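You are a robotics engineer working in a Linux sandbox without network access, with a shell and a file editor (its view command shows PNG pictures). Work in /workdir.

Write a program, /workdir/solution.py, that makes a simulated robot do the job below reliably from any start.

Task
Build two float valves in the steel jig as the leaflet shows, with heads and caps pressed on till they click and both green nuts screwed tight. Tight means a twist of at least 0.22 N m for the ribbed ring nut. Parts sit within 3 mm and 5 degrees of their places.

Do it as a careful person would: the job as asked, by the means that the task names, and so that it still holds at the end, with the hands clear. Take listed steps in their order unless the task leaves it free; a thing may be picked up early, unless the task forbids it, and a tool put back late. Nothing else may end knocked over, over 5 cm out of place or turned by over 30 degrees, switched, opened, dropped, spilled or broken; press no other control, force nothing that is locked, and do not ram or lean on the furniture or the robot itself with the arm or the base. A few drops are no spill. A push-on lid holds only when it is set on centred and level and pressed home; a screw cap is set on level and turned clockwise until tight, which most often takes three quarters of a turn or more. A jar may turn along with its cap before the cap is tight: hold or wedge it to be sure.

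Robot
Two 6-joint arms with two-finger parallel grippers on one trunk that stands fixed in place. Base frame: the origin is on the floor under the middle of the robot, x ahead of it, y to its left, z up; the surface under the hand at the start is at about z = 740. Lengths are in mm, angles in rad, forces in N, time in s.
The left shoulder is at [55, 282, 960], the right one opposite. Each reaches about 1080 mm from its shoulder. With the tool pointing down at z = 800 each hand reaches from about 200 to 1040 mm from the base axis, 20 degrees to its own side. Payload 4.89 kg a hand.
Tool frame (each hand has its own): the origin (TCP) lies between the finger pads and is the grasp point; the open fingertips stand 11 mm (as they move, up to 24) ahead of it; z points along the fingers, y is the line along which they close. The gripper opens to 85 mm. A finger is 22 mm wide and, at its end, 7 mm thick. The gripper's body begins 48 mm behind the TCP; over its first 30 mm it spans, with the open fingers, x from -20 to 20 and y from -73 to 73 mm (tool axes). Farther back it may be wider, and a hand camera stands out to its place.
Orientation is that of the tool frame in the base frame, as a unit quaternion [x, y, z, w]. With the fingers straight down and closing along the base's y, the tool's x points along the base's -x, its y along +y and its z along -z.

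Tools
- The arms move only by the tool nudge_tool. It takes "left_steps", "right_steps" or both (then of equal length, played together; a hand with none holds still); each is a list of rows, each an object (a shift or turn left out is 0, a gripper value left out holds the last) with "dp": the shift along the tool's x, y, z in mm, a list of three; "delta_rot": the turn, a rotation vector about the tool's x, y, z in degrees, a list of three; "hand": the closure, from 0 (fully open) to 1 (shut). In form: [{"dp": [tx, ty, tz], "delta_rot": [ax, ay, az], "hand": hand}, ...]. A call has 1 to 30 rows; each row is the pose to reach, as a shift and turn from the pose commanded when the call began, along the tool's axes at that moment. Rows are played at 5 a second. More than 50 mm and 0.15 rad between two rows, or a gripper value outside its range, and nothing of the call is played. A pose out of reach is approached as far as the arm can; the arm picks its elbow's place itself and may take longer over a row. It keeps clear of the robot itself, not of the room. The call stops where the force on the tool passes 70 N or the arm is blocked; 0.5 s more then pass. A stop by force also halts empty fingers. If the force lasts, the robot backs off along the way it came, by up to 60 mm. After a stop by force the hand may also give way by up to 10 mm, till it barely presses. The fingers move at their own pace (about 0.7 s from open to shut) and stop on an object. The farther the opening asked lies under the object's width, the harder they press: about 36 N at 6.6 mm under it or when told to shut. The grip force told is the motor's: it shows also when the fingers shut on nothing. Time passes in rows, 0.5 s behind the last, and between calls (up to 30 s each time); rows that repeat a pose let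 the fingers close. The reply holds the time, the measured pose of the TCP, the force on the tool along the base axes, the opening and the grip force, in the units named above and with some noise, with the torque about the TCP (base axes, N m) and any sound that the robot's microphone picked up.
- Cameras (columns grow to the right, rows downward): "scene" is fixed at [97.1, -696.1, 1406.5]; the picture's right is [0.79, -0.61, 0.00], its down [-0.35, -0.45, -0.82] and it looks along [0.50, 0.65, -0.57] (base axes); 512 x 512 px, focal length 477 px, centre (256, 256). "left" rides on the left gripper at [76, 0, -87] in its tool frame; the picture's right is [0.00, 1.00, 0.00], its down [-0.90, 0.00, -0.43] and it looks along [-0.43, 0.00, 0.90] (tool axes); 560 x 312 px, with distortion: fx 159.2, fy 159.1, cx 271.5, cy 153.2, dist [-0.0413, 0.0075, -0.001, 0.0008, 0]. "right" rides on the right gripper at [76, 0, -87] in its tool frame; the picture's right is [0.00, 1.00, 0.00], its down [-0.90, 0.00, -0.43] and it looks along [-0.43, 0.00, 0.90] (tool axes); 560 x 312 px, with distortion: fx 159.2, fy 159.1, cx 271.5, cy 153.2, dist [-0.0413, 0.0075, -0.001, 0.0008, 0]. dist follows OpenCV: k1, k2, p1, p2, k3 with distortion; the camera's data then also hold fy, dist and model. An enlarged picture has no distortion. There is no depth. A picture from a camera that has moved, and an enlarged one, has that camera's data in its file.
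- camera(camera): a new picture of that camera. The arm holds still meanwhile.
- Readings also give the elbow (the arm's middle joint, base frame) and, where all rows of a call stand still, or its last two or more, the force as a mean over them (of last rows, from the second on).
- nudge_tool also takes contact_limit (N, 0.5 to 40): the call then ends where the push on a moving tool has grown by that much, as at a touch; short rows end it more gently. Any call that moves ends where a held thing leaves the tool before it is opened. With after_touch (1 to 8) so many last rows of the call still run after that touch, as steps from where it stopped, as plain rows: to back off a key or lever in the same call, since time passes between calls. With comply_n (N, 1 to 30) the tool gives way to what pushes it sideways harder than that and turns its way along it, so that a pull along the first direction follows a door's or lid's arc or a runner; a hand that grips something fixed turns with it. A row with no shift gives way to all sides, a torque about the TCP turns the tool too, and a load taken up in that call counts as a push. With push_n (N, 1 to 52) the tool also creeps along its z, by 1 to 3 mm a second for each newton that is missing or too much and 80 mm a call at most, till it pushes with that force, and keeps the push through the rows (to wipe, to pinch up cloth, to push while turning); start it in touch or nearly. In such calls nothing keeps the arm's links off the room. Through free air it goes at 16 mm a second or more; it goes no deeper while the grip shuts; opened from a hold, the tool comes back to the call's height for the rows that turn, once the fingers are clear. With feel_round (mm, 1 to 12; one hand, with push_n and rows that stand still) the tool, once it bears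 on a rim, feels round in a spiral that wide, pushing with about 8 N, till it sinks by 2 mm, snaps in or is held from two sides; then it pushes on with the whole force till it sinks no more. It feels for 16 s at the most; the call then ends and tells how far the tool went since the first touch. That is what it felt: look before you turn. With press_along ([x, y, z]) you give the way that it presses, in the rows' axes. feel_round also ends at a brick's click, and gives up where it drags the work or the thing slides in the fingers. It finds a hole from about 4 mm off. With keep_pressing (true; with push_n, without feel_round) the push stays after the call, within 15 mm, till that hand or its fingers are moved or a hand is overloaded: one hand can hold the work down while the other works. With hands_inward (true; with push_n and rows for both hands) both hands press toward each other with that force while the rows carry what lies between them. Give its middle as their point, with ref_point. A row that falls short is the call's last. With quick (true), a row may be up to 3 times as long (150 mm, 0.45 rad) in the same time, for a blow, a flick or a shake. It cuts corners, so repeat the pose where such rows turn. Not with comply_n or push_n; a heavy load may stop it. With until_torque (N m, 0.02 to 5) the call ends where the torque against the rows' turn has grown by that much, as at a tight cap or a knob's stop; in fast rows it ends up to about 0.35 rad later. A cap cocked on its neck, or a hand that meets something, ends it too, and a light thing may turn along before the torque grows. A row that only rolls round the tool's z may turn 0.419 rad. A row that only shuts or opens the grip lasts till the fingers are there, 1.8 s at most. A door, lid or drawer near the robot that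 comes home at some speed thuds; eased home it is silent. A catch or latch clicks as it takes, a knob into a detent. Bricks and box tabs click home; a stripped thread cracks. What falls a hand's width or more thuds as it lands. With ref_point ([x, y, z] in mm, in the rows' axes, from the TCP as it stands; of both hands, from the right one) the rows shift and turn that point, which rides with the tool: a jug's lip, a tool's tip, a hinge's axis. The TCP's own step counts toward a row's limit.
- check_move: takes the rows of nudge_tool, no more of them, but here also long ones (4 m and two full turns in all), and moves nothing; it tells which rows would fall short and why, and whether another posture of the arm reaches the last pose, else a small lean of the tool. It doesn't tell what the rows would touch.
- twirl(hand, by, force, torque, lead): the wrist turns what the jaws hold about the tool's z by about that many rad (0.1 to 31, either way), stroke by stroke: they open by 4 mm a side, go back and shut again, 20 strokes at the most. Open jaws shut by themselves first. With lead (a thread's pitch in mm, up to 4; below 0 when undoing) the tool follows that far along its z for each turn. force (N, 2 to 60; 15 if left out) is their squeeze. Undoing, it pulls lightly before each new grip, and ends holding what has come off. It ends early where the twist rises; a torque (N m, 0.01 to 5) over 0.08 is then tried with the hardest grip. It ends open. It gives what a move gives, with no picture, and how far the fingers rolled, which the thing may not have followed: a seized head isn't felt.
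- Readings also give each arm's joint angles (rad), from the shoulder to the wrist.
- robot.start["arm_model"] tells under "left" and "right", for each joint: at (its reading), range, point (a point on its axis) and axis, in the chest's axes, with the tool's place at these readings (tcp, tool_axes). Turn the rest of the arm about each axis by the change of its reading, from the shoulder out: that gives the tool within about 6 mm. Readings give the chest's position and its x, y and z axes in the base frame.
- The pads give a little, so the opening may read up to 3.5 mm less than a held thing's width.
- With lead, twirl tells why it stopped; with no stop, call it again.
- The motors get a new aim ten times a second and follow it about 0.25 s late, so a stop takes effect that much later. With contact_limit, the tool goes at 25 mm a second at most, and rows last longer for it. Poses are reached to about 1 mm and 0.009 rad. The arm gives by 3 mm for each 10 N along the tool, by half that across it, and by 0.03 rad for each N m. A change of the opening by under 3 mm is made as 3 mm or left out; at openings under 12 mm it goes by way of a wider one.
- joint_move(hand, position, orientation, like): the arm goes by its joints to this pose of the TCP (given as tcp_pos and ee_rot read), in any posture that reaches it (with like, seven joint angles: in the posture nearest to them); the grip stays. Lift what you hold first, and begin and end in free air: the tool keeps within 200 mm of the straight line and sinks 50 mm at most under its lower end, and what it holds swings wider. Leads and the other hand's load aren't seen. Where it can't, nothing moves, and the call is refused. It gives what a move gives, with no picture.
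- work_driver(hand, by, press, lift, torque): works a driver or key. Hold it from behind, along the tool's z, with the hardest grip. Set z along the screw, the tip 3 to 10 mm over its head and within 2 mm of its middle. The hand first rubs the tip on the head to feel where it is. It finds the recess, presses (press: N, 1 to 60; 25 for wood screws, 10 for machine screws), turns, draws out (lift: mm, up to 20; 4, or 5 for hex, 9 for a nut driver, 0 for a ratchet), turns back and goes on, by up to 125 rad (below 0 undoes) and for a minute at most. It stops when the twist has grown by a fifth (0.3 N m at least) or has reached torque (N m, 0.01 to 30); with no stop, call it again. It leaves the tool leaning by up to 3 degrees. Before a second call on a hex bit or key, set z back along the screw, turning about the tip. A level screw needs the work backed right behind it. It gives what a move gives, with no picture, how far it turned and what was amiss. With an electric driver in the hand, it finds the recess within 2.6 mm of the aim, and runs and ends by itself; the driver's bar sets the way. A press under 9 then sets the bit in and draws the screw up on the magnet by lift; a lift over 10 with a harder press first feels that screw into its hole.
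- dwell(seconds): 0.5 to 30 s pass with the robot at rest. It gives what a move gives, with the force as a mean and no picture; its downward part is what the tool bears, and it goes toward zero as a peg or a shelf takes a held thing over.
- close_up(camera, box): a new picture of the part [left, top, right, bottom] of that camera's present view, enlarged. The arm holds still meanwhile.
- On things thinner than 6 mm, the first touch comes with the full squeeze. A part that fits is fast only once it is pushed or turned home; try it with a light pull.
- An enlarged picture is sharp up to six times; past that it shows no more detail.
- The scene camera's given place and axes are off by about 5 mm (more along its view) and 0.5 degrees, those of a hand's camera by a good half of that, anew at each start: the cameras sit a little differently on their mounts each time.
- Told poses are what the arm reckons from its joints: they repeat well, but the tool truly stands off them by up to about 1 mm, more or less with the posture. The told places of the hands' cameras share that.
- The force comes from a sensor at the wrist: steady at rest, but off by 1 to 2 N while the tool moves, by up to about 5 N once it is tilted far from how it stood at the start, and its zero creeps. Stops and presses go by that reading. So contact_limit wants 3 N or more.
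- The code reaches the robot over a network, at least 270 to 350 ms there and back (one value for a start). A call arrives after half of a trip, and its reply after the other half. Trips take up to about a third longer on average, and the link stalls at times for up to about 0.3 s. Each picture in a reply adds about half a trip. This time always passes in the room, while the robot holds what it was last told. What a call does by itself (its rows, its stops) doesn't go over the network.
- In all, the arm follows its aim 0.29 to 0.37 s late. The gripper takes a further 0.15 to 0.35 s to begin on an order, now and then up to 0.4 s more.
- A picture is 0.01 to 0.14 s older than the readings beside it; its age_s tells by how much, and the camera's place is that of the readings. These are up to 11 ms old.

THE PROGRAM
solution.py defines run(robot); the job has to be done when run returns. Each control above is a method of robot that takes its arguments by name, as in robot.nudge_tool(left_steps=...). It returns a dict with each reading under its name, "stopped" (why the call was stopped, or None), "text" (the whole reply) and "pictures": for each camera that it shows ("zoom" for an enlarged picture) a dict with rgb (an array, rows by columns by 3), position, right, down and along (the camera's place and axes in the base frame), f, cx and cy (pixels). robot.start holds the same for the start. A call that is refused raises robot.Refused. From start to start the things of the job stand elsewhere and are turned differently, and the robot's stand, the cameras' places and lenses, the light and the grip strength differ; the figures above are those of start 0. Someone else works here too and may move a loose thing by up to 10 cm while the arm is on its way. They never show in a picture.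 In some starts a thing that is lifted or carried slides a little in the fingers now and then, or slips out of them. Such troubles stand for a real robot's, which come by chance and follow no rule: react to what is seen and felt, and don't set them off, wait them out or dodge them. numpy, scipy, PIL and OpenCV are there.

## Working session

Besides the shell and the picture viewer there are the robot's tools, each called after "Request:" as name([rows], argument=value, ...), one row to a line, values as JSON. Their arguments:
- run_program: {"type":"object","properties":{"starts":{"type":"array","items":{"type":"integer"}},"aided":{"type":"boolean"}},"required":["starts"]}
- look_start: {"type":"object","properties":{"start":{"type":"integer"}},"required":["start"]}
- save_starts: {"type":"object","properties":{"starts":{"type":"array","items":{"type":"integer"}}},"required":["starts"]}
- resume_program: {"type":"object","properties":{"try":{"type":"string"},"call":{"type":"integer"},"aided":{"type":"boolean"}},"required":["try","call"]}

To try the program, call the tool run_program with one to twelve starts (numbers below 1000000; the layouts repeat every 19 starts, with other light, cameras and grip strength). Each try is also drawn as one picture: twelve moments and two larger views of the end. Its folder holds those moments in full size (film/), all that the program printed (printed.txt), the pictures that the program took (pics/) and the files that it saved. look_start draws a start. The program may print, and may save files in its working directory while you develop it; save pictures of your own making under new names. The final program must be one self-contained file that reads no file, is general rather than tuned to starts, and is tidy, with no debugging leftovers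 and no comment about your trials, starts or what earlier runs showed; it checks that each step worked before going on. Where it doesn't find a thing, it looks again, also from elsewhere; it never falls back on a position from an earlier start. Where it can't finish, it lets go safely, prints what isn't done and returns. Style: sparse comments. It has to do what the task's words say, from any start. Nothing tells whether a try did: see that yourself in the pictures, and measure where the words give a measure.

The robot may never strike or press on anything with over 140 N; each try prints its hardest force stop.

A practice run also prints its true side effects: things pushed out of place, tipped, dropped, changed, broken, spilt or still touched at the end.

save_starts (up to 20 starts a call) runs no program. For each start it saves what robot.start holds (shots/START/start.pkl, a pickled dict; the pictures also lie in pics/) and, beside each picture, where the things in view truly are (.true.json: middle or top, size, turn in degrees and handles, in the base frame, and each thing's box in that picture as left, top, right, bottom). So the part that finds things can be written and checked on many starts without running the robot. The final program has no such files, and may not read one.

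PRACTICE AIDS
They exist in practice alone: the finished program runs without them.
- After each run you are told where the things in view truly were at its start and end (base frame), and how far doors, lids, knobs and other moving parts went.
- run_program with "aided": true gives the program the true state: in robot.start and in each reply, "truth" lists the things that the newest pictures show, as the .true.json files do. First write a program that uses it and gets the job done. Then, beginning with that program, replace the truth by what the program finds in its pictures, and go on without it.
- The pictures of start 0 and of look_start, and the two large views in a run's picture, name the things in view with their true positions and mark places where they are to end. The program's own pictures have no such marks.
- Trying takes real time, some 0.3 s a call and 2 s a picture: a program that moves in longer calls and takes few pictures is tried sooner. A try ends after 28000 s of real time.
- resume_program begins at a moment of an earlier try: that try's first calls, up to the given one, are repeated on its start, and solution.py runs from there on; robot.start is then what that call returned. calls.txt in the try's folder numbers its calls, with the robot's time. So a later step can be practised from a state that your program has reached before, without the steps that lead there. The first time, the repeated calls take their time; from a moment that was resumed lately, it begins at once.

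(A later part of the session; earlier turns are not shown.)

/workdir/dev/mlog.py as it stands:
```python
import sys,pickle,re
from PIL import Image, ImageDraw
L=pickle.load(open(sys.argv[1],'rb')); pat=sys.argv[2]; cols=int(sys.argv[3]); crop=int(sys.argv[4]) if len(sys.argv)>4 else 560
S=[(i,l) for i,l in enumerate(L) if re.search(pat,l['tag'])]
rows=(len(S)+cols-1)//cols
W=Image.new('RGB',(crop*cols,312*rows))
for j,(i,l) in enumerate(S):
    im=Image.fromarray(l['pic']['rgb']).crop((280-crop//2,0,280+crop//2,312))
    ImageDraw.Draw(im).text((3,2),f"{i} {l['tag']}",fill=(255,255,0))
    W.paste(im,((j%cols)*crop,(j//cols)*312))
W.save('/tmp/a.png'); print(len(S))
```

```bash
cd /workdir; mkdir -p src; cat > src/10_base.py <<'EOF'
"""Builds two float valves in the steel jig, as the leaflet shows."""
import itertools

import cv2
import numpy as np
from scipy.spatial.transform import Rotation

X, Y, Z = np.eye(3)
DOWN = np.diag([-1.0, 1.0, -1.0])
CAM_POS = np.array([76.0, 0.0, -87.0])
CAM_AXES = np.array([[0, 1, 0], [-0.9026, 0, -0.4305], [-0.4305, 0, 0.9026]]).T
norm = np.linalg.norm


class Trouble(Exception):
    """A step went wrong and may be tried again."""


class Slipped(Trouble):
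    """The part left the fingers."""


def note(*words):
    pass


def unit(v):
    v = np.asarray(v, float)
    return v / np.maximum(norm(v, axis=-1, keepdims=True), 1e-9)


def dot(a, b):
    return np.einsum("...i,...i", a, b)


def turn(axis, degrees):
    return cv2.Rodrigues(unit(axis) * np.radians(degrees))[0]


def spin(vector):
    return cv2.Rodrigues(np.asarray(vector, float))[0]


def rotvec(R):
    return Rotation.from_matrix(R).as_rotvec()


def angle(a, b):
    return np.degrees(np.arctan2(norm(np.cross(a, b)), np.dot(a, b)))


def swing(a, b):
    """The smallest rotation that takes direction a to b."""
    axis = np.cross(a, b)
    if norm(axis) < 1e-6:
        axis = np.cross(a, X if abs(a[0]) < 0.9 else Y)
    return turn(axis, angle(a, b))


def heading(v):
    return np.degrees(np.arctan2(v[1], v[0]))


def wrap(degrees, period=360):
    return (degrees + period / 2) % period - period / 2


def ramp(x, low, high):
    return np.clip((x - low) / (high - low), 0, 1)


class Pose:
    def __init__(self, p, R=np.eye(3)):
        self.p, self.R = np.array(p, float), np.array(R, float)

    def __matmul__(self, other):
        if isinstance(other, Pose):
            return Pose(self.p + self.R @ other.p, self.R @ other.R)
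        return np.asarray(other, float) @ self.R.T + self.p

    def inv(self):
        return Pose(-self.R.T @ self.p, self.R.T)

    def shifted(self, by):
        return Pose(self.p + by, self.R)

    def turned(self, R, about):
        return Pose(about + R @ (self.p - about), R @ self.R)

    @property
    def axis(self):
        return self.R[:, 2]


def tip_ahead(opening):
    """How far the fingertips stand ahead of the TCP."""
    return 11 + 0.93 * (np.sqrt(57.1 ** 2 - (opening / 2 - 5) ** 2) - 43)


EOF
cat > src/40_hand.py <<'EOF'
class Chain:
    """The arm's kinematics, from the model that the robot tells."""
    JOINTS = [0, 1, 3, 4, 5, 6]

    def __init__(self, start, side):
        model = start["arm_model"][side]
        chest = Pose(start["chest position"], np.array(start["chest axes"]).T)
        self.at = np.array(model["at"])[self.JOINTS]
        self.range = np.array(model["range"])[self.JOINTS]
        self.points = chest @ np.array(model["point"])[self.JOINTS]
        self.axes = unit(np.array(model["axis"])[self.JOINTS] @ chest.R.T)
        self.tool = chest @ Pose(model["tcp"], np.array(model["tool_axes"]).T)

    def forward(self, q):
        link, points, axes = Pose([0, 0, 0]), [], []
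        for point, axis, change in zip(self.points, self.axes, q - self.at):
            points.append(link @ point)
            axes.append(link.R @ axis)
            R = spin(axis * change)
            link = link @ Pose(point - R @ point, R)
        return link @ self.tool, np.array(points), np.array(axes)

    def solve(self, goal, q):
        for _ in range(25):
            tool, points, axes = self.forward(q)
            miss = np.r_[goal.p - tool.p, 200 * cv2.Rodrigues(goal.R @ tool.R.T)[0].ravel()]
            if norm(miss) < 1:
                return q
            J = np.vstack([np.cross(axes, tool.p - points).T, 200 * axes.T])
            step = np.linalg.solve(J.T @ J + 50 * np.eye(6), J.T @ miss)
            q = q + step * min(1, 0.4 / np.abs(step).max())
        return None

    def allows(self, q):
        inside = (q > self.range[:, 0] + 0.06).all() and (q < self.range[:, 1] - 0.06).all()
        return inside and abs(np.sin(q[4])) > 0.15 and q[2] > 0.25

    def follow(self, start, goal, q):
        """Joint angles at the goal and the roll (degrees) that gets there within the limits."""
        roll = roll_between(start, goal)
        for pose in between(start, goal, roll, 120, 25)[:-1] + [goal]:
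            q = self.solve(pose, q)
            if q is None or not self.allows(np.r_[q[:5], 0]):
                return None
        for extra in (0, 2 * np.pi, -2 * np.pi):
            end = q - np.r_[np.zeros(5), extra]
            if self.allows(end):
                return end, roll + np.degrees(extra)
        return None


def roll_between(start, goal):
    return heading((swing(start.axis, goal.axis) @ start.R).T @ goal.R[:, 0])


def between(start, goal, roll, step, step_angle):
    lean = rotvec(swing(start.axis, goal.axis))
    total = np.hypot(np.degrees(norm(lean)), roll)
    n = int(np.ceil(max(norm(goal.p - start.p) / step, total / step_angle, 1e-6)))
    return [Pose(start.p + (goal.p - start.p) * t, spin(lean * t) @ start.R @ turn(Z, roll * t))
            for t in np.arange(1, n + 1) / n]


class Hand:
    def __init__(self, robot, side):
        self.robot, self.side = robot, side
        self.sign = 1 if side == "left" else -1
        self.chain = Chain(robot.start, side)
        self.mount = Pose([0, 0, 0])
        self.balance = np.ones(3)
        self.holding = False
        self.read(robot.start)
        self.aim = self.pose

    def read(self, reply):
        def get(name):
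            return np.array(reply[f"{self.side}_{name}"], float)
        self.reply = reply
        self.pose = Pose(get("tcp_pos"), Rotation.from_quat(get("ee_rot")).as_matrix())
        self.q = get("joint angles")[Chain.JOINTS]
        self.opening, self.squeeze = float(get("opening")), float(get("gripper_force"))
        self.force, self.torque = get("wrist_force"), get("wrist_torque")
        return reply

    def play(self, poses, opening=None, **options):
        rows = []
        for pose in poses:
            row = self.aim.inv() @ pose
            rows.append({"dp": row.p.tolist(), "delta_rot": np.degrees(rotvec(row.R)).tolist()})
            if opening is not None:
                rows[-1]["hand"] = float(np.clip(1 - opening / 85, 0, 1))
        reply = self.read(self.robot.nudge_tool(**{self.side + "_steps": rows}, **options))
        self.aim = poses[-1]
        off = self.aim.inv() @ self.pose
        if reply["stopped"] or "push_n" in options or norm(off.p) > 3 or norm(rotvec(off.R)) > 0.03:
            self.aim = self.pose
        return reply

    def route(self, goals, step=45):
        poses, at, q = [], self.aim, self.q
        for goal in goals:
            way = self.chain.follow(at, goal, q)
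            if way is None:
                raise Trouble(f"the {self.side} arm can't reach {goal.p.round()}")
            q, roll = way
            rolls_only = norm(goal.p - at.p) < 1e-6 and angle(at.axis, goal.axis) < 1e-3
            poses += between(at, goal, roll, step, 20 if rolls_only else 8)
            at = goal
        return poses

    def reaches(self, *goals):
        at, q = self.aim, self.q
        for goal in goals:
            way = self.chain.follow(at, goal, q)
            if way is None:
                return None
            at, q = goal, way[0]
        return q

    def move(self, *goals, opening=None, step=45, rest=0):
        poses = self.route(goals, step)
        poses += poses[-1:] * rest
        for i in range(0, len(poses), 30):
            part = poses[i:i + 30]
            stopped = self.play(part, opening)["stopped"]
            self.check_hold()
            if stopped or norm(self.pose.p - part[-1].p) > 10:
                raise Trouble(f"the {self.side} arm was stopped: {stopped}")

    def settle(self, goal):
        """Goes to a pose in free air, to within the joints' stiction."""
        for _ in range(4):
            self.move(goal, rest=2)
            off = goal.inv() @ self.pose
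            if norm(off.p[:2]) < 0.45 and abs(off.p[2]) < 1 and norm(rotvec(off.R)) < 0.005:
                return
            self.aim = self.pose

    def feel(self, goal, limit, step=5, **options):
        """Goes slowly toward a pose; tells whether a touch ended the move."""
        poses = self.route([goal], step)
        for i in range(0, len(poses), 30):
            stopped = self.play(poses[i:i + 30], contact_limit=limit, **options)["stopped"]
            self.check_hold()
            if stopped:
                return True
        return False

    def jaws(self, opening):
        self.holding = self.holding and opening < self.opening
        self.play([self.aim] * 2, opening)

    def check_hold(self):
        if self.holding and (self.squeeze < 5 or self.opening < self.holding - 4):
            self.holding = False
            raise Slipped(f"a part slipped from the {self.side} hand")

    def snap(self, box):
        picture = self.robot.close_up(camera=self.side, box=[int(v) for v in box])["pictures"]["zoom"]
        return View(picture, self)

    def look(self, point, size):
        """An enlarged picture that shows about `size` mm round a point."""
        lens = self.robot.start["pictures"][self.side]
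        x, y, depth = (self.pose @ Pose(CAM_POS, CAM_AXES) @ self.mount).inv() @ point
        depth = max(depth, 30)
        r2 = min((x * x + y * y) / depth ** 2, 3)
        f = lens["f"] * (1 + lens["dist"][0] * r2 + lens["dist"][1] * r2 ** 2) / depth
        half = np.clip(size / 2 * f * np.sqrt(1 + r2), 26, 150)
        u = np.clip(lens["cx"] + f * x, half, 560 - half)
        v = np.clip(lens["cy"] + f * y, half, 312 - half)
        return self.snap([u - half, v - half, u + half, v + half])


EOF
cat > src/20_view.py <<'EOF'
class View:
    def __init__(self, picture, hand):
        self.hand, self.tool, self.opening = hand, hand.pose, hand.opening
        self.rgb = np.asarray(picture["rgb"])
        self.f, self.centre = picture["f"], np.array([picture["cx"], picture["cy"]]) - 0.5
        axes = np.array([picture["right"], picture["down"], picture["along"]]).T
        self.told = Pose(picture["position"], Rotation.from_matrix(axes).as_matrix())
        self.picture = picture


EOF
cat > dev/devlog.py <<'EOF'
import sys, pickle, time
np.set_printoptions(precision=2, suppress=True, linewidth=200)
_LOG = open('log.txt', 'w', buffering=1)
PICS = []
def note(*words):
    print(*words, file=_LOG)
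def keep(v, tag, **kw):
    PICS.append(dict(pic=v.picture, tag=tag, side=v.hand.side, p=v.tool.p, R=v.tool.R, opening=v.opening, **kw))
    return v
def dump():
    pickle.dump(PICS, open('log.pkl', 'wb'))
EOF
cat > dev/p_geo.py <<'EOF'
def rz(a): return turn(Z,a)
def rx(a): return turn(X,a)
def ry(a): return turn(Y,a)
def run(robot):
    try: run2(robot)
    finally: dump()
def run2(robot):
    L=Hand(robot,'left'); R=Hand(robot,'right')
    J=np.array([640,-35,785.])
    for A,B,sg in ((R,L,-1),(L,R,1)):
        B.move(Pose([560,-sg*380,1100],DOWN))
        for yaw,tilt,tx,d in ((0,0,0,130),(0,0,0,230),(70,0,0,150),(-70,0,0,150),(-sg*130,0,0,170),(0,25,0,150),(0,0,25,150),(0,0,-25,150)):
            Rg=rz(yaw)@rx(tx)@DOWN@ry(tilt)
            p=Pose(J-Rg@np.array([55,0,d-87.]),Rg)
            A.move(A.aim.shifted(60*Z),p.shifted(60*Z),p,rest=2); note(yaw,A.pose.p-p.p,A.q)
            keep(A.look(J+50*Y,60),'jigL'); keep(A.look(J-50*Y,60),'jigR'); keep(A.look(J,130),'jig')
        for p in (Pose([600,-35,1030],DOWN),Pose([720,-35,1080],DOWN@ry(-10)),Pose([800,sg*250,1080],rz(-sg*90)@DOWN)):
            A.move(p,rest=2); keep(A.look([850,-35,840],330),'leaf')
        A.move(Pose([600,sg*250,1080],DOWN))
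    P=np.array([600,-35,1030.])
    RL=rx(-45)@DOWN; RR=rx(45)@DOWN@rz(90)
    RL2=rx(-70)@DOWN; RR2=rx(70)@DOWN@rz(90)
    for a,w in ((90,85),(90,30),(0,30)):
        RRk=rx(45)@DOWN@rz(a)
        L.move(Pose(P-RL@np.array([76,0,330.]),RL),opening=85); R.move(Pose(P+RRk[:,2]*80,RRk),opening=w,rest=2)
        keep(L.look(P,280),'gripper',rp=R.pose.p,rR=R.pose.R)
    parts=[('cap',573,-366,746,16,28,9,0),('nut',640,-203,746,16,50,10,90)]
    for name,x,y,z0,h,w,depth,yaw in parts:
        Rg=rz(yaw)@DOWN
        zt=z0+h-depth+23
        L.move(Pose([560,330,1100],DOWN),opening=0)
        R.move(Pose([x,y,1020],Rg),Pose([x,y,zt+60],Rg),opening=w+16); keep(R.look([x,y,z0+h-5],70),name+'_top')
        note(R.feel(Pose([x,y,zt],Rg),10)); R.jaws(w-12); note(R.opening,R.squeeze,R.reply['text'])
        keep(R.look([x,y,z0+h-5],70),name+'_held')
        R.move(Pose([x,y,1030],Rg))
        off=zt-(z0+h/2)
        for RRk,RLk,tag in ((RR,RL,'side'),(RR2,RL2,'under')):
            R.move(Pose(P-RRk[:,2]*off,RRk))
            L.move(Pose(P-RLk@np.array([76,0,180.]),RLk),Pose(P-RLk@np.array([76,0,80.]),RLk),rest=2)
            keep(L.look(P,max(h,w)*1.25),name+'_'+tag,rp=R.pose.p,rR=R.pose.R)
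            L.move(Pose(P-RLk@np.array([76,0,180.]),RLk))
        L.move(Pose([560,330,1100],DOWN))
        R.move(Pose([x,y,1030],Rg),Pose([x,y,zt+20],Rg)); R.feel(Pose([x,y,zt],Rg),6); note(R.reply['text'])
        R.jaws(w+16); R.move(Pose([x,y,1020],Rg))
    L.jaws(85)
    for Q,t in (([718,323,770],'holderT'),([545,150,770],'holderF'),([545,328,750],'ped')):
        for yaw in (0,70,-70):
            Rg=rz(yaw)@DOWN@ry(20)
            L.move(Pose(np.array(Q)-Rg@np.array([40,0,200 if t=='holderT' else 130.]),Rg),rest=2); keep(L.look(Q,70),t)
        L.move(Pose([600,250,1050],DOWN))
EOF
cat src/*.py dev/devlog.py dev/p_geo.py > solution.py
```

```text
(no output)
```

Request:
run_program(starts=[14], aided=true)

```text
start 14: the program crashed; ended at 27 s after 18 calls; force stops 0; side effects: none; picture: runs/008_start14/film.png
truly, at the start (base frame, mm): riser tube middle [747.0, 357.0, 831.0], turned -88.0 degrees; height collar middle [659.0, 193.0, 758.0], turned -99.0 degrees; float guard middle [744.0, 267.0, 764.0], turned 95.0 degrees; ring float middle [742.0, 173.0, 771.0], turned 54.0 degrees; inlet filter middle [524.0, 115.0, 768.0], turned -97.0 degrees; rubber diaphragm middle [569.0, 363.0, 753.0], turned -114.0 degrees; pilot insert middle [553.0, 269.0, 759.0], turned -87.0 degrees; riser tube middle [718.0, -227.0, 833.0], turned -90.0 degrees; height collar middle [630.0, -310.0, 758.0], turned -90.0 degrees; float guard middle [718.0, -312.0, 764.0], turned -90.0 degrees; ring float middle [711.0, -384.0, 771.0], turned -2.0 degrees; inlet filter middle [740.0, -183.0, 762.0], turned -179.0 degrees; rubber diaphragm middle [545.0, -222.0, 759.0], turned -90.0 degrees; pilot insert middle [572.0, -306.0, 759.0], turned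 34.0 degrees; spout head middle [646.0, 133.0, 763.0], turned 179.0 degrees; ribbed ring nut middle [630.0, 346.0, 754.0], turned 97.0 degrees
truly, at the end (base frame, mm): riser tube middle [747.0, 357.0, 831.0], turned -88.0 degrees; height collar middle [659.0, 193.0, 758.0], turned -99.0 degrees; float guard middle [744.0, 267.0, 764.0], turned 95.0 degrees; ring float middle [742.0, 173.0, 771.0], turned 54.0 degrees; inlet filter middle [524.0, 115.0, 768.0], turned -97.0 degrees; rubber diaphragm middle [569.0, 363.0, 753.0], turned -114.0 degrees; pilot insert middle [553.0, 269.0, 759.0], turned -87.0 degrees; riser tube middle [718.0, -227.0, 833.0], turned -90.0 degrees; height collar middle [630.0, -310.0, 758.0], turned -90.0 degrees; float guard middle [718.0, -312.0, 764.0], turned -90.0 degrees; ring float middle [711.0, -384.0, 771.0], turned -2.0 degrees; inlet filter middle [740.0, -183.0, 762.0], turned -179.0 degrees; rubber diaphragm middle [545.0, -222.0, 759.0], turned -90.0 degrees; pilot insert middle [572.0, -306.0, 759.0], turned 34.0 degrees; spout head middle [646.0, 133.0, 763.0], turned 179.0 degrees; ribbed ring nut middle [630.0, 346.0, 754.0], turned 97.0 degrees
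Traceback (most recent call last):
  File "solution.py", line 299, in run
    try: run2(robot)
         ~~~~^^^^^^^
  File "solution.py", line 309, in run2
    A.move(A.aim.shifted(60*Z),p.shifted(60*Z),p,rest=2); note(yaw,A.pose.p-p.p,A.q)
    ~~~~~~^^^^^^^^^^^^^^^^^^^^^^^^^^^^^^^^^^^^^^^^^^^^^^
  File "solution.py", line 237, in move
    raise Trouble(f"the {self.side} arm was stopped: {stopped}")
<run_path>.Trouble: the right arm was stopped: None
```

```bash
cd /workdir; D=$(ls -d runs/* | tail -1); echo $D; grep -v '^left_\|^chest\|^right_[ejo]' $D/log.txt | cut -c1-250 | head -58;  python3 dev/mlog.py $D/log.pkl '^(cap|nut|holder|ped)' 6 312; cp /tmp/a.png /tmp/b.png; python3 dev/mlog.py $D/log.pkl '^(gripper|leaf)' 3 560
```

```text
runs/008_start14
0 [-0.3 -0.6 -0.1] [0.36 0.76 1.35 2.1  1.57 0.36]
0 [-0.3 -0.4  0. ] [0.36 0.65 1.24 1.9  1.57 0.36]
70 [-0.51 -0.38 -0.3 ] [ 0.45  0.73  1.34  2.07  1.57 -0.78]
-70 [ 0.09 -0.32  0.1 ] [0.31 0.62 1.54 2.16 1.57 1.53]Traceback (most recent call last):
    fh = fp.fileno()
         ^^^^^^^^^
AttributeError: '_idat' object has no attribute 'fileno'

During handling of the above exception, another exception occurred:

Traceback (most recent call last):
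  File "/workdir/dev/mlog.py", line 11, in <module>
    W.save('/tmp/a.png'); print(len(S))
    ~~~~~~^^^^^^^^^^^^^^
ValueError: cannot write empty image
Traceback (most recent call last):
AttributeError: '_idat' object has no attribute 'fileno'

During handling of the above exception, another exception occurred:

Traceback (most recent call last):
  File "/workdir/dev/mlog.py", line 11, in <module>
    W.save('/tmp/a.png'); print(len(S))
    ~~~~~~^^^^^^^^^^^^^^
ValueError: cannot write empty image
```

```bash
cd /workdir; tail -4 runs/008_start14/calls.txt; python3 - <<'EOF'
import re
s=open('src/40_hand.py').read()
s=s.replace('''        for i in range(0, len(poses), 30):
            part = poses[i:i + 30]
            stopped = self.play(part, opening)["stopped"]
''','''        while poses:
            n = next((i for i, pose in enumerate(poses[:30]) if norm(rotvec(self.aim.R.T @ pose.R)) > 2.7), 30)
            part, poses = poses[:n], poses[n:]
            stopped = self.play(part, opening)["stopped"]
''')
s=s.replace('''                raise Trouble(f"the {self.side} arm was stopped: {stopped}")''','''                note(self.reply["text"], part[-1].p)
                raise Trouble(f"the {self.side} arm was stopped: {stopped}")''')
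open('src/40_hand.py','w').write(s)
EOF
cat src/*.py dev/devlog.py dev/p_geo.py > solution.py
```

```text
15 22.3 s close_up
16 22.8 s close_up
17 23.3 s close_up
18 27.2 s nudge_tool
```

Request:
run_program(starts=[14], aided=true)

```text
start 14: the program crashed; ended at 27 s after 18 calls; force stops 0; side effects: none; picture: runs/009_start14/film.png
truly, at the start (base frame, mm): riser tube middle [747.0, 357.0, 831.0], turned -88.0 degrees; height collar middle [659.0, 193.0, 758.0], turned -99.0 degrees; float guard middle [744.0, 267.0, 764.0], turned 95.0 degrees; ring float middle [742.0, 173.0, 771.0], turned 54.0 degrees; inlet filter middle [524.0, 115.0, 768.0], turned -97.0 degrees; rubber diaphragm middle [569.0, 363.0, 753.0], turned -114.0 degrees; pilot insert middle [553.0, 269.0, 759.0], turned -87.0 degrees; riser tube middle [718.0, -227.0, 833.0], turned -90.0 degrees; height collar middle [630.0, -310.0, 758.0], turned -90.0 degrees; float guard middle [718.0, -312.0, 764.0], turned -90.0 degrees; ring float middle [711.0, -384.0, 771.0], turned -2.0 degrees; inlet filter middle [740.0, -183.0, 762.0], turned -179.0 degrees; rubber diaphragm middle [545.0, -222.0, 759.0], turned -90.0 degrees; pilot insert middle [572.0, -306.0, 759.0], turned 34.0 degrees; spout head middle [646.0, 133.0, 763.0], turned 179.0 degrees; ribbed ring nut middle [630.0, 346.0, 754.0], turned 97.0 degrees
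truly, at the end (base frame, mm): riser tube middle [747.0, 357.0, 831.0], turned -88.0 degrees; height collar middle [659.0, 193.0, 758.0], turned -99.0 degrees; float guard middle [744.0, 267.0, 764.0], turned 95.0 degrees; ring float middle [742.0, 173.0, 771.0], turned 54.0 degrees; inlet filter middle [524.0, 115.0, 768.0], turned -97.0 degrees; rubber diaphragm middle [569.0, 363.0, 753.0], turned -114.0 degrees; pilot insert middle [553.0, 269.0, 759.0], turned -87.0 degrees; riser tube middle [718.0, -227.0, 833.0], turned -90.0 degrees; height collar middle [630.0, -310.0, 758.0], turned -90.0 degrees; float guard middle [718.0, -312.0, 764.0], turned -90.0 degrees; ring float middle [711.0, -384.0, 771.0], turned -2.0 degrees; inlet filter middle [740.0, -183.0, 762.0], turned -179.0 degrees; rubber diaphragm middle [545.0, -222.0, 759.0], turned -90.0 degrees; pilot insert middle [572.0, -306.0, 759.0], turned 34.0 degrees; spout head middle [646.0, 133.0, 763.0], turned 179.0 degrees; ribbed ring nut middle [630.0, 346.0, 754.0], turned 97.0 degrees
Traceback (most recent call last):
  File "solution.py", line 301, in run
    try: run2(robot)
         ~~~~^^^^^^^
  File "solution.py", line 311, in run2
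    A.move(A.aim.shifted(60*Z),p.shifted(60*Z),p,rest=2); note(yaw,A.pose.p-p.p,A.q)
    ~~~~~~^^^^^^^^^^^^^^^^^^^^^^^^^^^^^^^^^^^^^^^^^^^^^^
  File "solution.py", line 239, in move
    raise Trouble(f"the {self.side} arm was stopped: {stopped}")
<run_path>.Trouble: the right arm was stopped: None
```

```bash
cd /workdir; D=$(ls -d runs/* | tail -1); echo $D; grep -v '^left_\|^chest\|^right_[eo]' $D/log.txt | cut -c1-250 | head -68;  python3 dev/mlog.py $D/log.pkl '^(cap|nut|holder|ped)' 6 312 2>&1 | tail -1; cp /tmp/a.png /tmp/b.png; python3 dev/mlog.py $D/log.pkl '^(gripper|leaf)' 3 560 2>&1 | tail -1
```

```text
runs/009_start14
0 [-0.1 -0.3  0.3] [0.36 0.76 1.34 2.1  1.57 0.36]
0 [-0.3 -0.3 -0.4] [0.36 0.66 1.25 1.9  1.57 0.36]
70 [ 0.29 -0.38 -0.4 ] [ 0.45  0.73  1.34  2.07  1.57 -0.78]
-70 [-0.41 -0.12 -0.3 ] [0.31 0.62 1.54 2.16 1.57 1.53]
clock: 27.3
right_tcp_pos: [650.6, -73.1, 911.0]
right_wrist_force: [0.2, 0.0, -0.4]
right_wrist_torque: [-0.02, 0.02, -0.01]
right_gripper_force: 0.0
right_joint angles: [0.332, 0.541, 0.0, 1.48, 2.019, 1.564, 3.061]
right hand out of reach, approached as far as the arm can: row 14 (row 14: joint 6 at its end (1 is at the shoulder); short by 4.0 mm and 0.175 rad)
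right joints allow a turn about the tool's z of: [0.0, -6.109]
ValueError: cannot write empty image
ValueError: cannot write empty image
```

```bash
cd /workdir; python3 - <<'EOF'
s=open('src/40_hand.py').read()
s=s.replace('''            end = q - np.r_[np.zeros(5), extra]
''','''            end = q + np.r_[np.zeros(5), extra * np.sign(self.axes[5] @ self.tool.axis)]
''')
open('src/40_hand.py','w').write(s)
EOF
cat src/*.py dev/devlog.py dev/p_geo.py > solution.py
```

```text
(no output)
```

Request:
run_program(starts=[14], aided=true)

```text
start 14: the program ran to its end; ended at 276 s after 154 calls; force stops 0; side effects: none; picture: runs/010_start14/film.png
truly, at the start (base frame, mm): riser tube middle [747.0, 357.0, 831.0], turned -88.0 degrees; height collar middle [659.0, 193.0, 758.0], turned -99.0 degrees; float guard middle [744.0, 267.0, 764.0], turned 95.0 degrees; ring float middle [742.0, 173.0, 771.0], turned 54.0 degrees; inlet filter middle [524.0, 115.0, 768.0], turned -97.0 degrees; rubber diaphragm middle [569.0, 363.0, 753.0], turned -114.0 degrees; pilot insert middle [553.0, 269.0, 759.0], turned -87.0 degrees; riser tube middle [718.0, -227.0, 833.0], turned -90.0 degrees; height collar middle [630.0, -310.0, 758.0], turned -90.0 degrees; float guard middle [718.0, -312.0, 764.0], turned -90.0 degrees; ring float middle [711.0, -384.0, 771.0], turned -2.0 degrees; inlet filter middle [740.0, -183.0, 762.0], turned -179.0 degrees; rubber diaphragm middle [545.0, -222.0, 759.0], turned -90.0 degrees; pilot insert middle [572.0, -306.0, 759.0], turned 34.0 degrees; spout head middle [646.0, 133.0, 763.0], turned 179.0 degrees; ribbed ring nut middle [630.0, 346.0, 754.0], turned 97.0 degrees
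truly, at the end (base frame, mm): riser tube middle [747.0, 357.0, 831.0], turned -88.0 degrees; height collar middle [659.0, 193.0, 758.0], turned -99.0 degrees; float guard middle [744.0, 267.0, 764.0], turned 95.0 degrees; ring float middle [742.0, 173.0, 771.0], turned 54.0 degrees; inlet filter middle [524.0, 115.0, 768.0], turned -97.0 degrees; rubber diaphragm middle [569.0, 363.0, 753.0], turned -114.0 degrees; pilot insert middle [553.0, 269.0, 759.0], turned -87.0 degrees; riser tube middle [718.0, -227.0, 833.0], turned -90.0 degrees; height collar middle [630.0, -310.0, 758.0], turned -90.0 degrees; float guard middle [718.0, -312.0, 764.0], turned -90.0 degrees; ring float middle [711.0, -384.0, 771.0], turned -2.0 degrees; inlet filter middle [740.0, -183.0, 762.0], turned -179.0 degrees; rubber diaphragm middle [545.0, -222.0, 759.0], turned -90.0 degrees; pilot insert middle [572.0, -306.0, 759.0], turned 34.0 degrees; spout head middle [646.0, 133.0, 763.0], turned 179.0 degrees; ribbed ring nut middle [630.0, 346.0, 754.0], turned 97.0 degrees
```

```bash
cd /workdir; D=$(ls -d runs/* | tail -1); echo $D; grep -v '^left_\|^chest\|^right_[eo]' $D/log.txt | cut -c1-250 | head -68;  python3 dev/mlog.py $D/log.pkl '^(cap|nut|holder|ped)' 6 312 2>&1 | tail -1; cp /tmp/a.png /tmp/b.png; python3 dev/mlog.py $D/log.pkl '^(gripper|leaf)' 3 560 2>&1 | tail -1
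```

```text
runs/010_start14
0 [-0.1 -0.3 -0.1] [0.36 0.76 1.34 2.1  1.57 0.36]
0 [ 0.  -0.3 -0.2] [0.36 0.66 1.24 1.9  1.57 0.36]
70 [-0.51 -0.28 -0.1 ] [ 0.45  0.73  1.34  2.07  1.57 -0.77]
-70 [ 0.09 -0.32  0.1 ] [0.31 0.61 1.54 2.16 1.57 1.53]
130 [-0.45 -0.33  0.  ] [ 0.47  0.6   1.5   2.11  1.57 -1.8 ]
0 [-0.27  0.   -0.15] [0.31 1.05 0.76 1.4  1.45 0.28]
0 [ 0.   -0.38  0.3 ] [0.19 0.67 1.57 2.32 1.14 0.2 ]
0 [-0.2  -0.52  0.1 ] [0.52 0.92 0.99 1.69 1.94 0.56]
0 [ 0.1 -0.7  0.7] [0.45 0.84 1.18 2.02 1.57 0.45]
0 [-0.3 -0.5  0.9] [0.45 0.75 1.07 1.82 1.57 0.45]
70 [-0.31 -1.08  0.3 ] [0.41 0.69 1.41 2.1  1.57 1.63]
-70 [-0.51 -0.32  0.5 ] [ 0.53  0.83  1.15  1.98  1.57 -0.69]
-130 [-0.15 -0.27  0.7 ] [ 0.56  0.7   1.33  2.03  1.57 -1.71]
0 [-0.17 -0.6   0.45] [0.39 1.18 0.5  1.27 1.41 0.36]
0 [-0.5  -0.78  0.9 ] [0.59 1.06 0.71 1.52 1.93 0.64]
0 [ 0.5  -0.12  0.6 ] [0.29 0.73 1.46 2.32 1.16 0.31]
False
28.8 37.4 clock: 148.7
right_tcp_pos: [573.2, -366.0, 776.1]
right_wrist_force: [0.0, 0.4, 0.6]
right_mean force: [-0.02, 0.25, 0.54]
right_wrist_torque: [-0.06, 0.0, 0.02]
right_gripper_force: 37.4
right_joint angles: [-0.159, 0.44, 0.0, 2.115, 2.557, 1.569, -0.157]
right joints allow a turn about the tool's z of: [3.142, -2.793]
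clock: 176.3
right_tcp_pos: [573.0, -366.3, 776.3]
right_wrist_force: [-0.3, -0.2, 0.0]
right_wrist_torque: [0.03, -0.03, 0.03]
right_gripper_force: 36.2
right_joint angles: [-0.159, 0.44, 0.0, 2.115, 2.555, 1.571, -0.159]
right joints allow a turn about the tool's z of: [3.142, -2.793]
False
49.9 37.2 clock: 191.2
right_tcp_pos: [640.2, -203.2, 775.1]
right_wrist_force: [-0.2, -0.1, 1.1]
right_mean force: [-0.1, -0.02, 0.87]
right_wrist_torque: [-0.01, -0.03, 0.02]
right_gripper_force: 37.2
right_joint angles: [0.141, 0.609, 0.0, 1.799, 2.409, 1.574, -1.429]
right joints allow a turn about the tool's z of: [4.363, -1.571]
clock: 224.9
right_tcp_pos: [639.6, -203.2, 775.3]
right_wrist_force: [-0.3, -0.3, 1.3]
right_wrist_torque: [0.01, -0.04, 0.03]
right_gripper_force: 36.5
right_joint angles: [0.138, 0.606, 0.0, 1.805, 2.412, 1.569, -1.429]
right joints allow a turn about the tool's z of: [4.363, -1.571]
17
9
```

View /tmp/b.png

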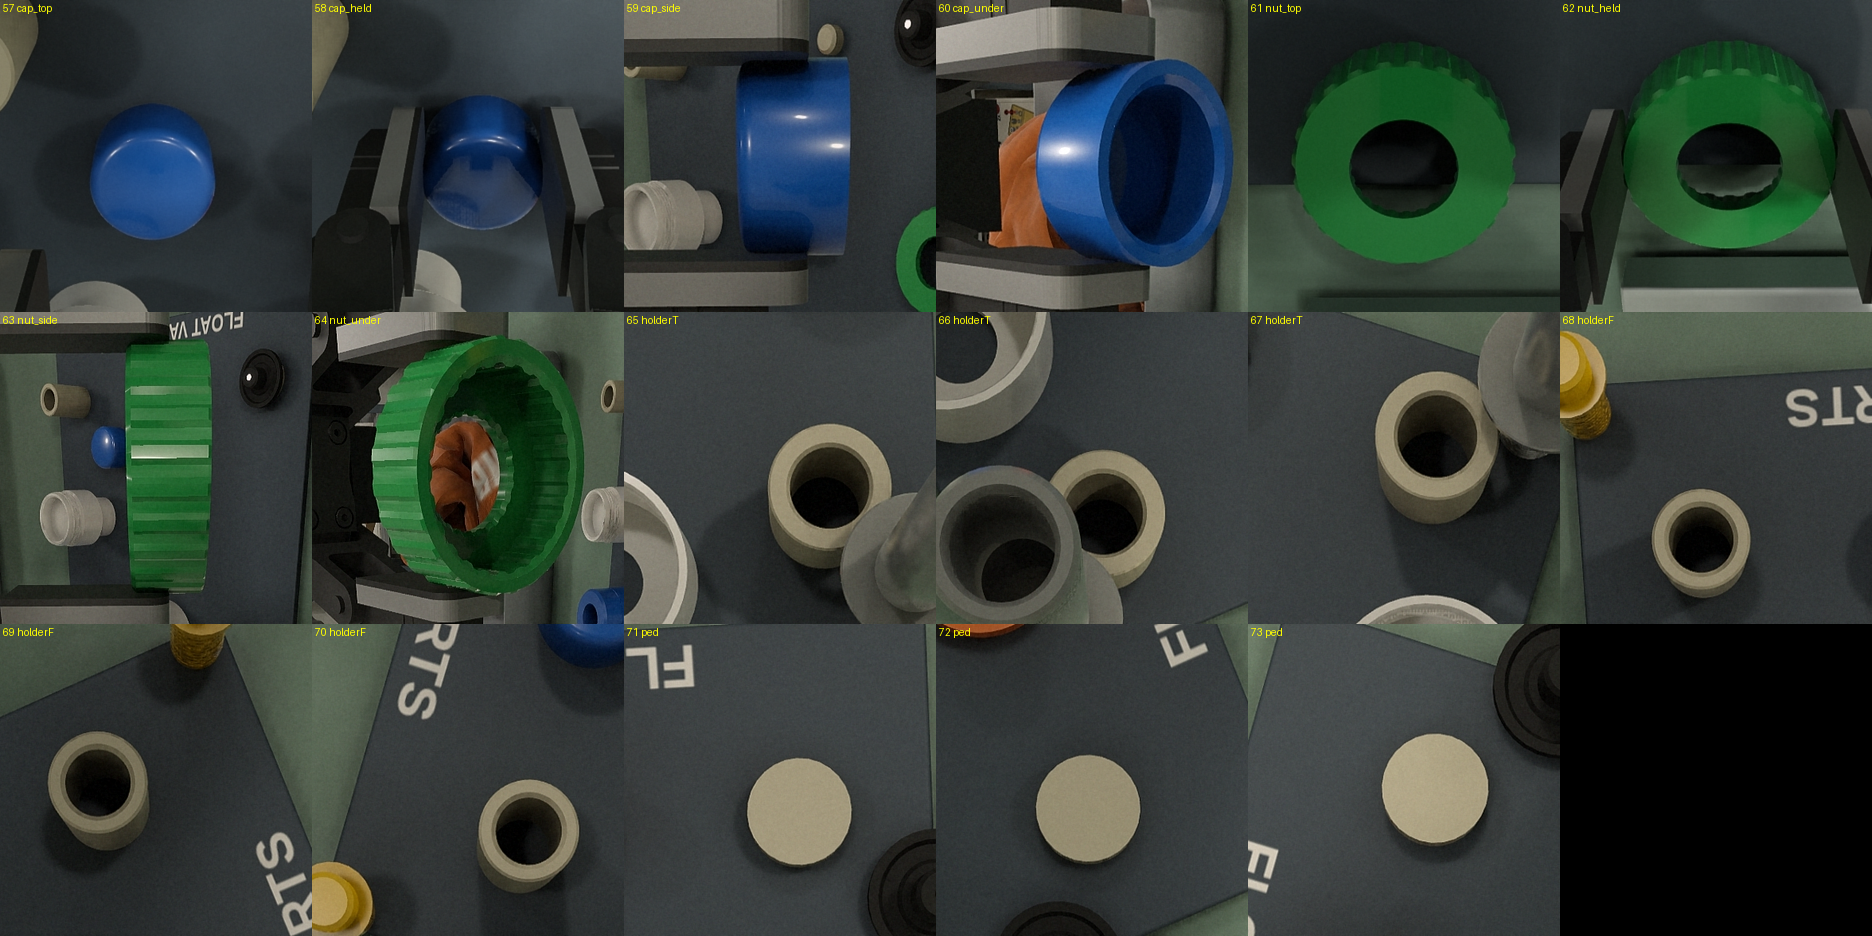

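View /tmp/a.png

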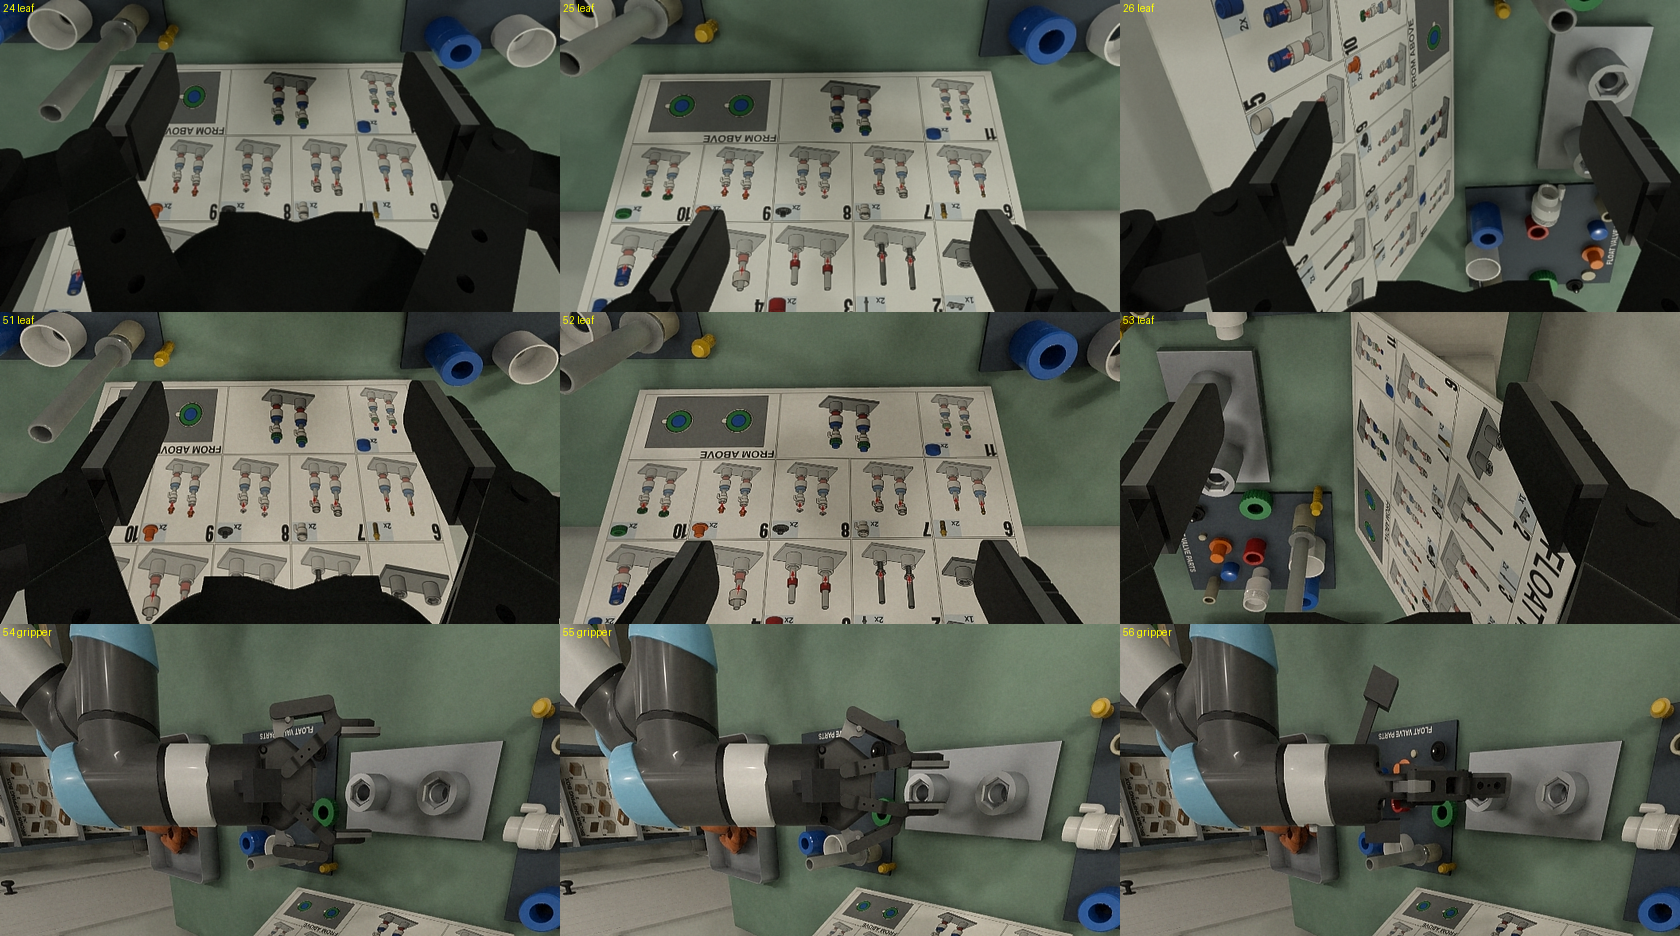

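```bash
cd /workdir; cat > /tmp/t.py <<'EOF'
import pickle,numpy as np,cv2
L=pickle.load(open('/workdir/runs/010_start14/log.pkl','rb'))
out=[]
for i in (54,55,56):
    l=L[i]; p=l['pic']; ax=1 if i<56 else 0
    s=3.2
    zs=np.arange(-170,35,1/s); ys=np.arange(-70 if i==56 else -85,110 if i==56 else 95,1/s)
    Zz,Yy=np.meshgrid(zs,ys)
    P=l['rp']+Zz[...,None]*l['rR'][:,2]+Yy[...,None]*l['rR'][:,ax]-p['position']
    u=p['cx']+p['f']*(P@p['right'])/(P@p['along']); v=p['cy']+p['f']*(P@p['down'])/(P@p['along'])
    im=cv2.remap(p['rgb'],u.astype('f4'),v.astype('f4'),cv2.INTER_CUBIC)
    im=(255*(im/255.)**.6).astype('u1')
    for z in range(-160,30,20):
        x=int((z-zs[0])*s); cv2.line(im,(x,0),(x,999),(255,0,0) if z==0 else (0,255,255),1); cv2.putText(im,str(z),(x,12),0,.4,(255,255,0))
    for y in range(-80,110,20):
        x=int((y-ys[0])*s); cv2.line(im,(0,x),(999,x),(255,0,0) if y==0 else (0,255,255),1); cv2.putText(im,str(y),(0,x),0,.4,(255,255,0))
    out.append(im[:570])
top=np.hstack(out)
row=np.hstack([L[i]['pic']['rgb'][:,124:436] for i in (0,15,18,21,27,42)])
row=cv2.copyMakeBorder(row,0,0,0,top.shape[1]-row.shape[1],0)
cv2.imwrite('/tmp/a.png',np.vstack([top,row])[...,::-1])
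EOF
python3 /tmp/t.py
```

```text
(no output)
```

View /tmp/a.png

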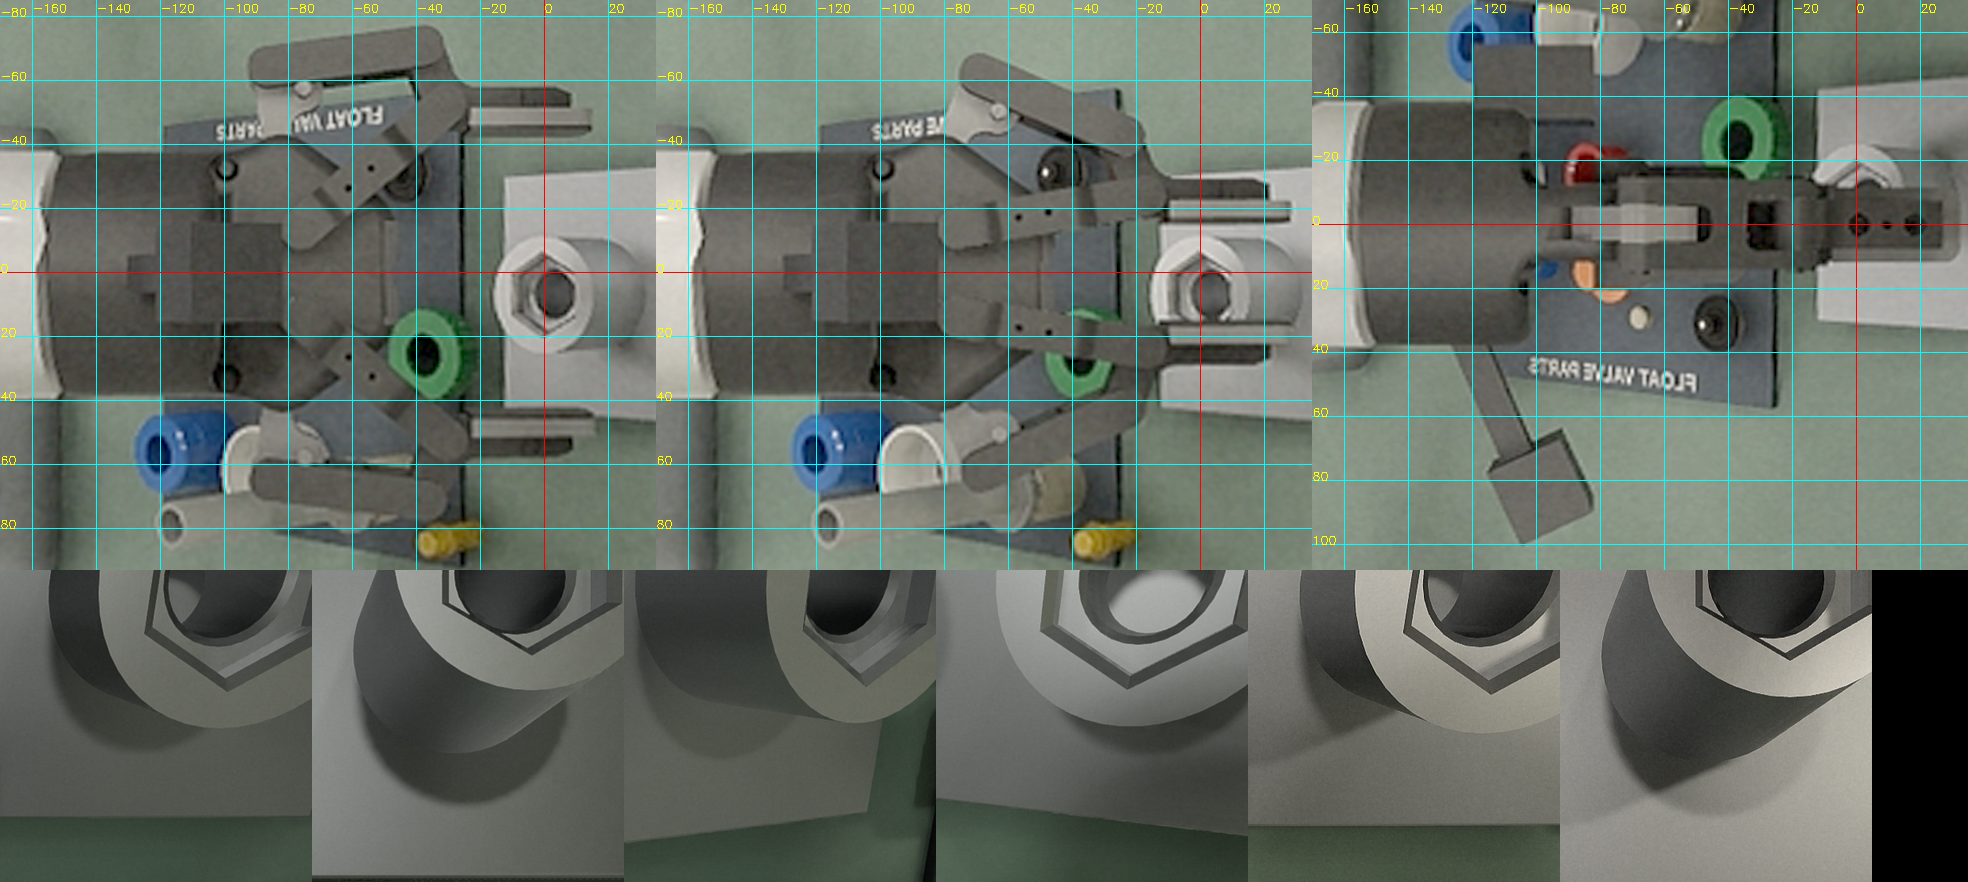

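```bash
cd /workdir
cat > /tmp/t.py <<'EOF'
import pickle,numpy as np,glob,json
np.set_printoptions(precision=1,suppress=True)
L=pickle.load(open('/workdir/runs/010_start14/log.pkl','rb'))
def ray(p,u,v):
    d=np.array(p['along'])+np.array(p['right'])*(u-p['cx'])/p['f']+np.array(p['down'])*(v-p['cy'])/p['f']; return np.array(p['position']),d/np.linalg.norm(d)
def tri(obs):
    A=0;b=0
    for i,u,v in obs:
        o,d=ray(L[i]['pic'],u,v); M=np.eye(3)-np.outer(d,d); A=A+M; b=b+M@o
    return np.linalg.solve(A,b)
print(tri([(0,351,120),(15,343,84),(18,365,116),(21,317,119)]))
print(tri([(0,269,63),(15,255,33),(21,228,60)]))
def bp(p,u,v,z):
    o,d=ray(p,u,v); return o+d*(z-o[2])/d[2]
p=json.load(open('/workdir/runs/004_start14/pics/002_zoom.json'))
for n,u,v in (('l',118,85),('r',341,85),('bot',232,192),('hexfar',233,167),('hexnear',226,9),('h1',154,52),('h2',302,52),('h3',161,131),('h4',301,131)): print(n,bp(p,u,v,790))
p=json.load(open('/workdir/runs/004_start14/pics/008_zoom.json'))
for n,u,v in (('c1',231,178),('c2',529,177)): print(n,bp(p,u,v,750))
p=json.load(open('/workdir/runs/004_start14/pics/003_zoom.json'))
for n,u,v in (('c1',94,187),('c2',443,186)): print(n,bp(p,u,v,750))
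for n,u,v in (('s1',169,119),('s2',414,117)): print(n,bp(p,u,v,790))
# leaflet
print('leaf',bp(L[25]['pic'],83,73,741),bp(L[25]['pic'],430,71,741))
print(tri([(52,79,76),(25,83,73),(24,110,65)]))
EOF
python3 /tmp/t.py
```

```text
[628.7  22.4 800.8]
[619.1   5.3 800.7]
l [ 610.  -124.5  790. ]
r [609.9 -68.4 790. ]
bot [639.9 -96.7 790. ]
hexfar [632.6 -96.2 790. ]
hexnear [590.7 -96.7 790. ]
h1 [ 601.4 -114.8  790. ]
h2 [601.4 -78.3 790. ]
h3 [ 622.4 -114.5  790. ]
h4 [622.4 -78.4 790. ]
c1 [ 550.1 -150.7  750. ]
c2 [549.1  78.9 750. ]
c1 [ 669.4 -150.7  750. ]
c2 [668.4  80.  750. ]
s1 [608.9 -96.4 790. ]
s2 [607.7  28.  790. ]
leaf [ 795.5 -274.7  741. ] [792.  145.6 741. ]
[ 795.5 -275.2  744.2]
```

```bash
cd /workdir
cat > dev/p_survey.py <<'EOF'
def run(robot):
    try: run2(robot)
    finally: dump()
def run2(robot):
    L=Hand(robot,'left'); R=Hand(robot,'right')
    off={(718,323):0}
    for A,B in ((R,L),(L,R)):
        B.move(Pose([560,B.sign*400,1100],DOWN))
        A.move(Pose([660,-35+A.sign*40,1060],DOWN),rest=2); keep(A.snap([130,20,420,180]),'mid')
        for dx,dy in ((0,110),(0,270),(0,430),(170,430),(170,270),(170,110)):
            A.move(Pose([630+dx,-35+A.sign*dy,1010],DOWN),rest=2); keep(A.snap([135,22,409,175]),'survey')
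        A.move(Pose([600,A.sign*300,1050],DOWN))
EOF
cat src/*.py dev/devlog.py dev/p_survey.py > solution.py
```

```text
(no output)
```

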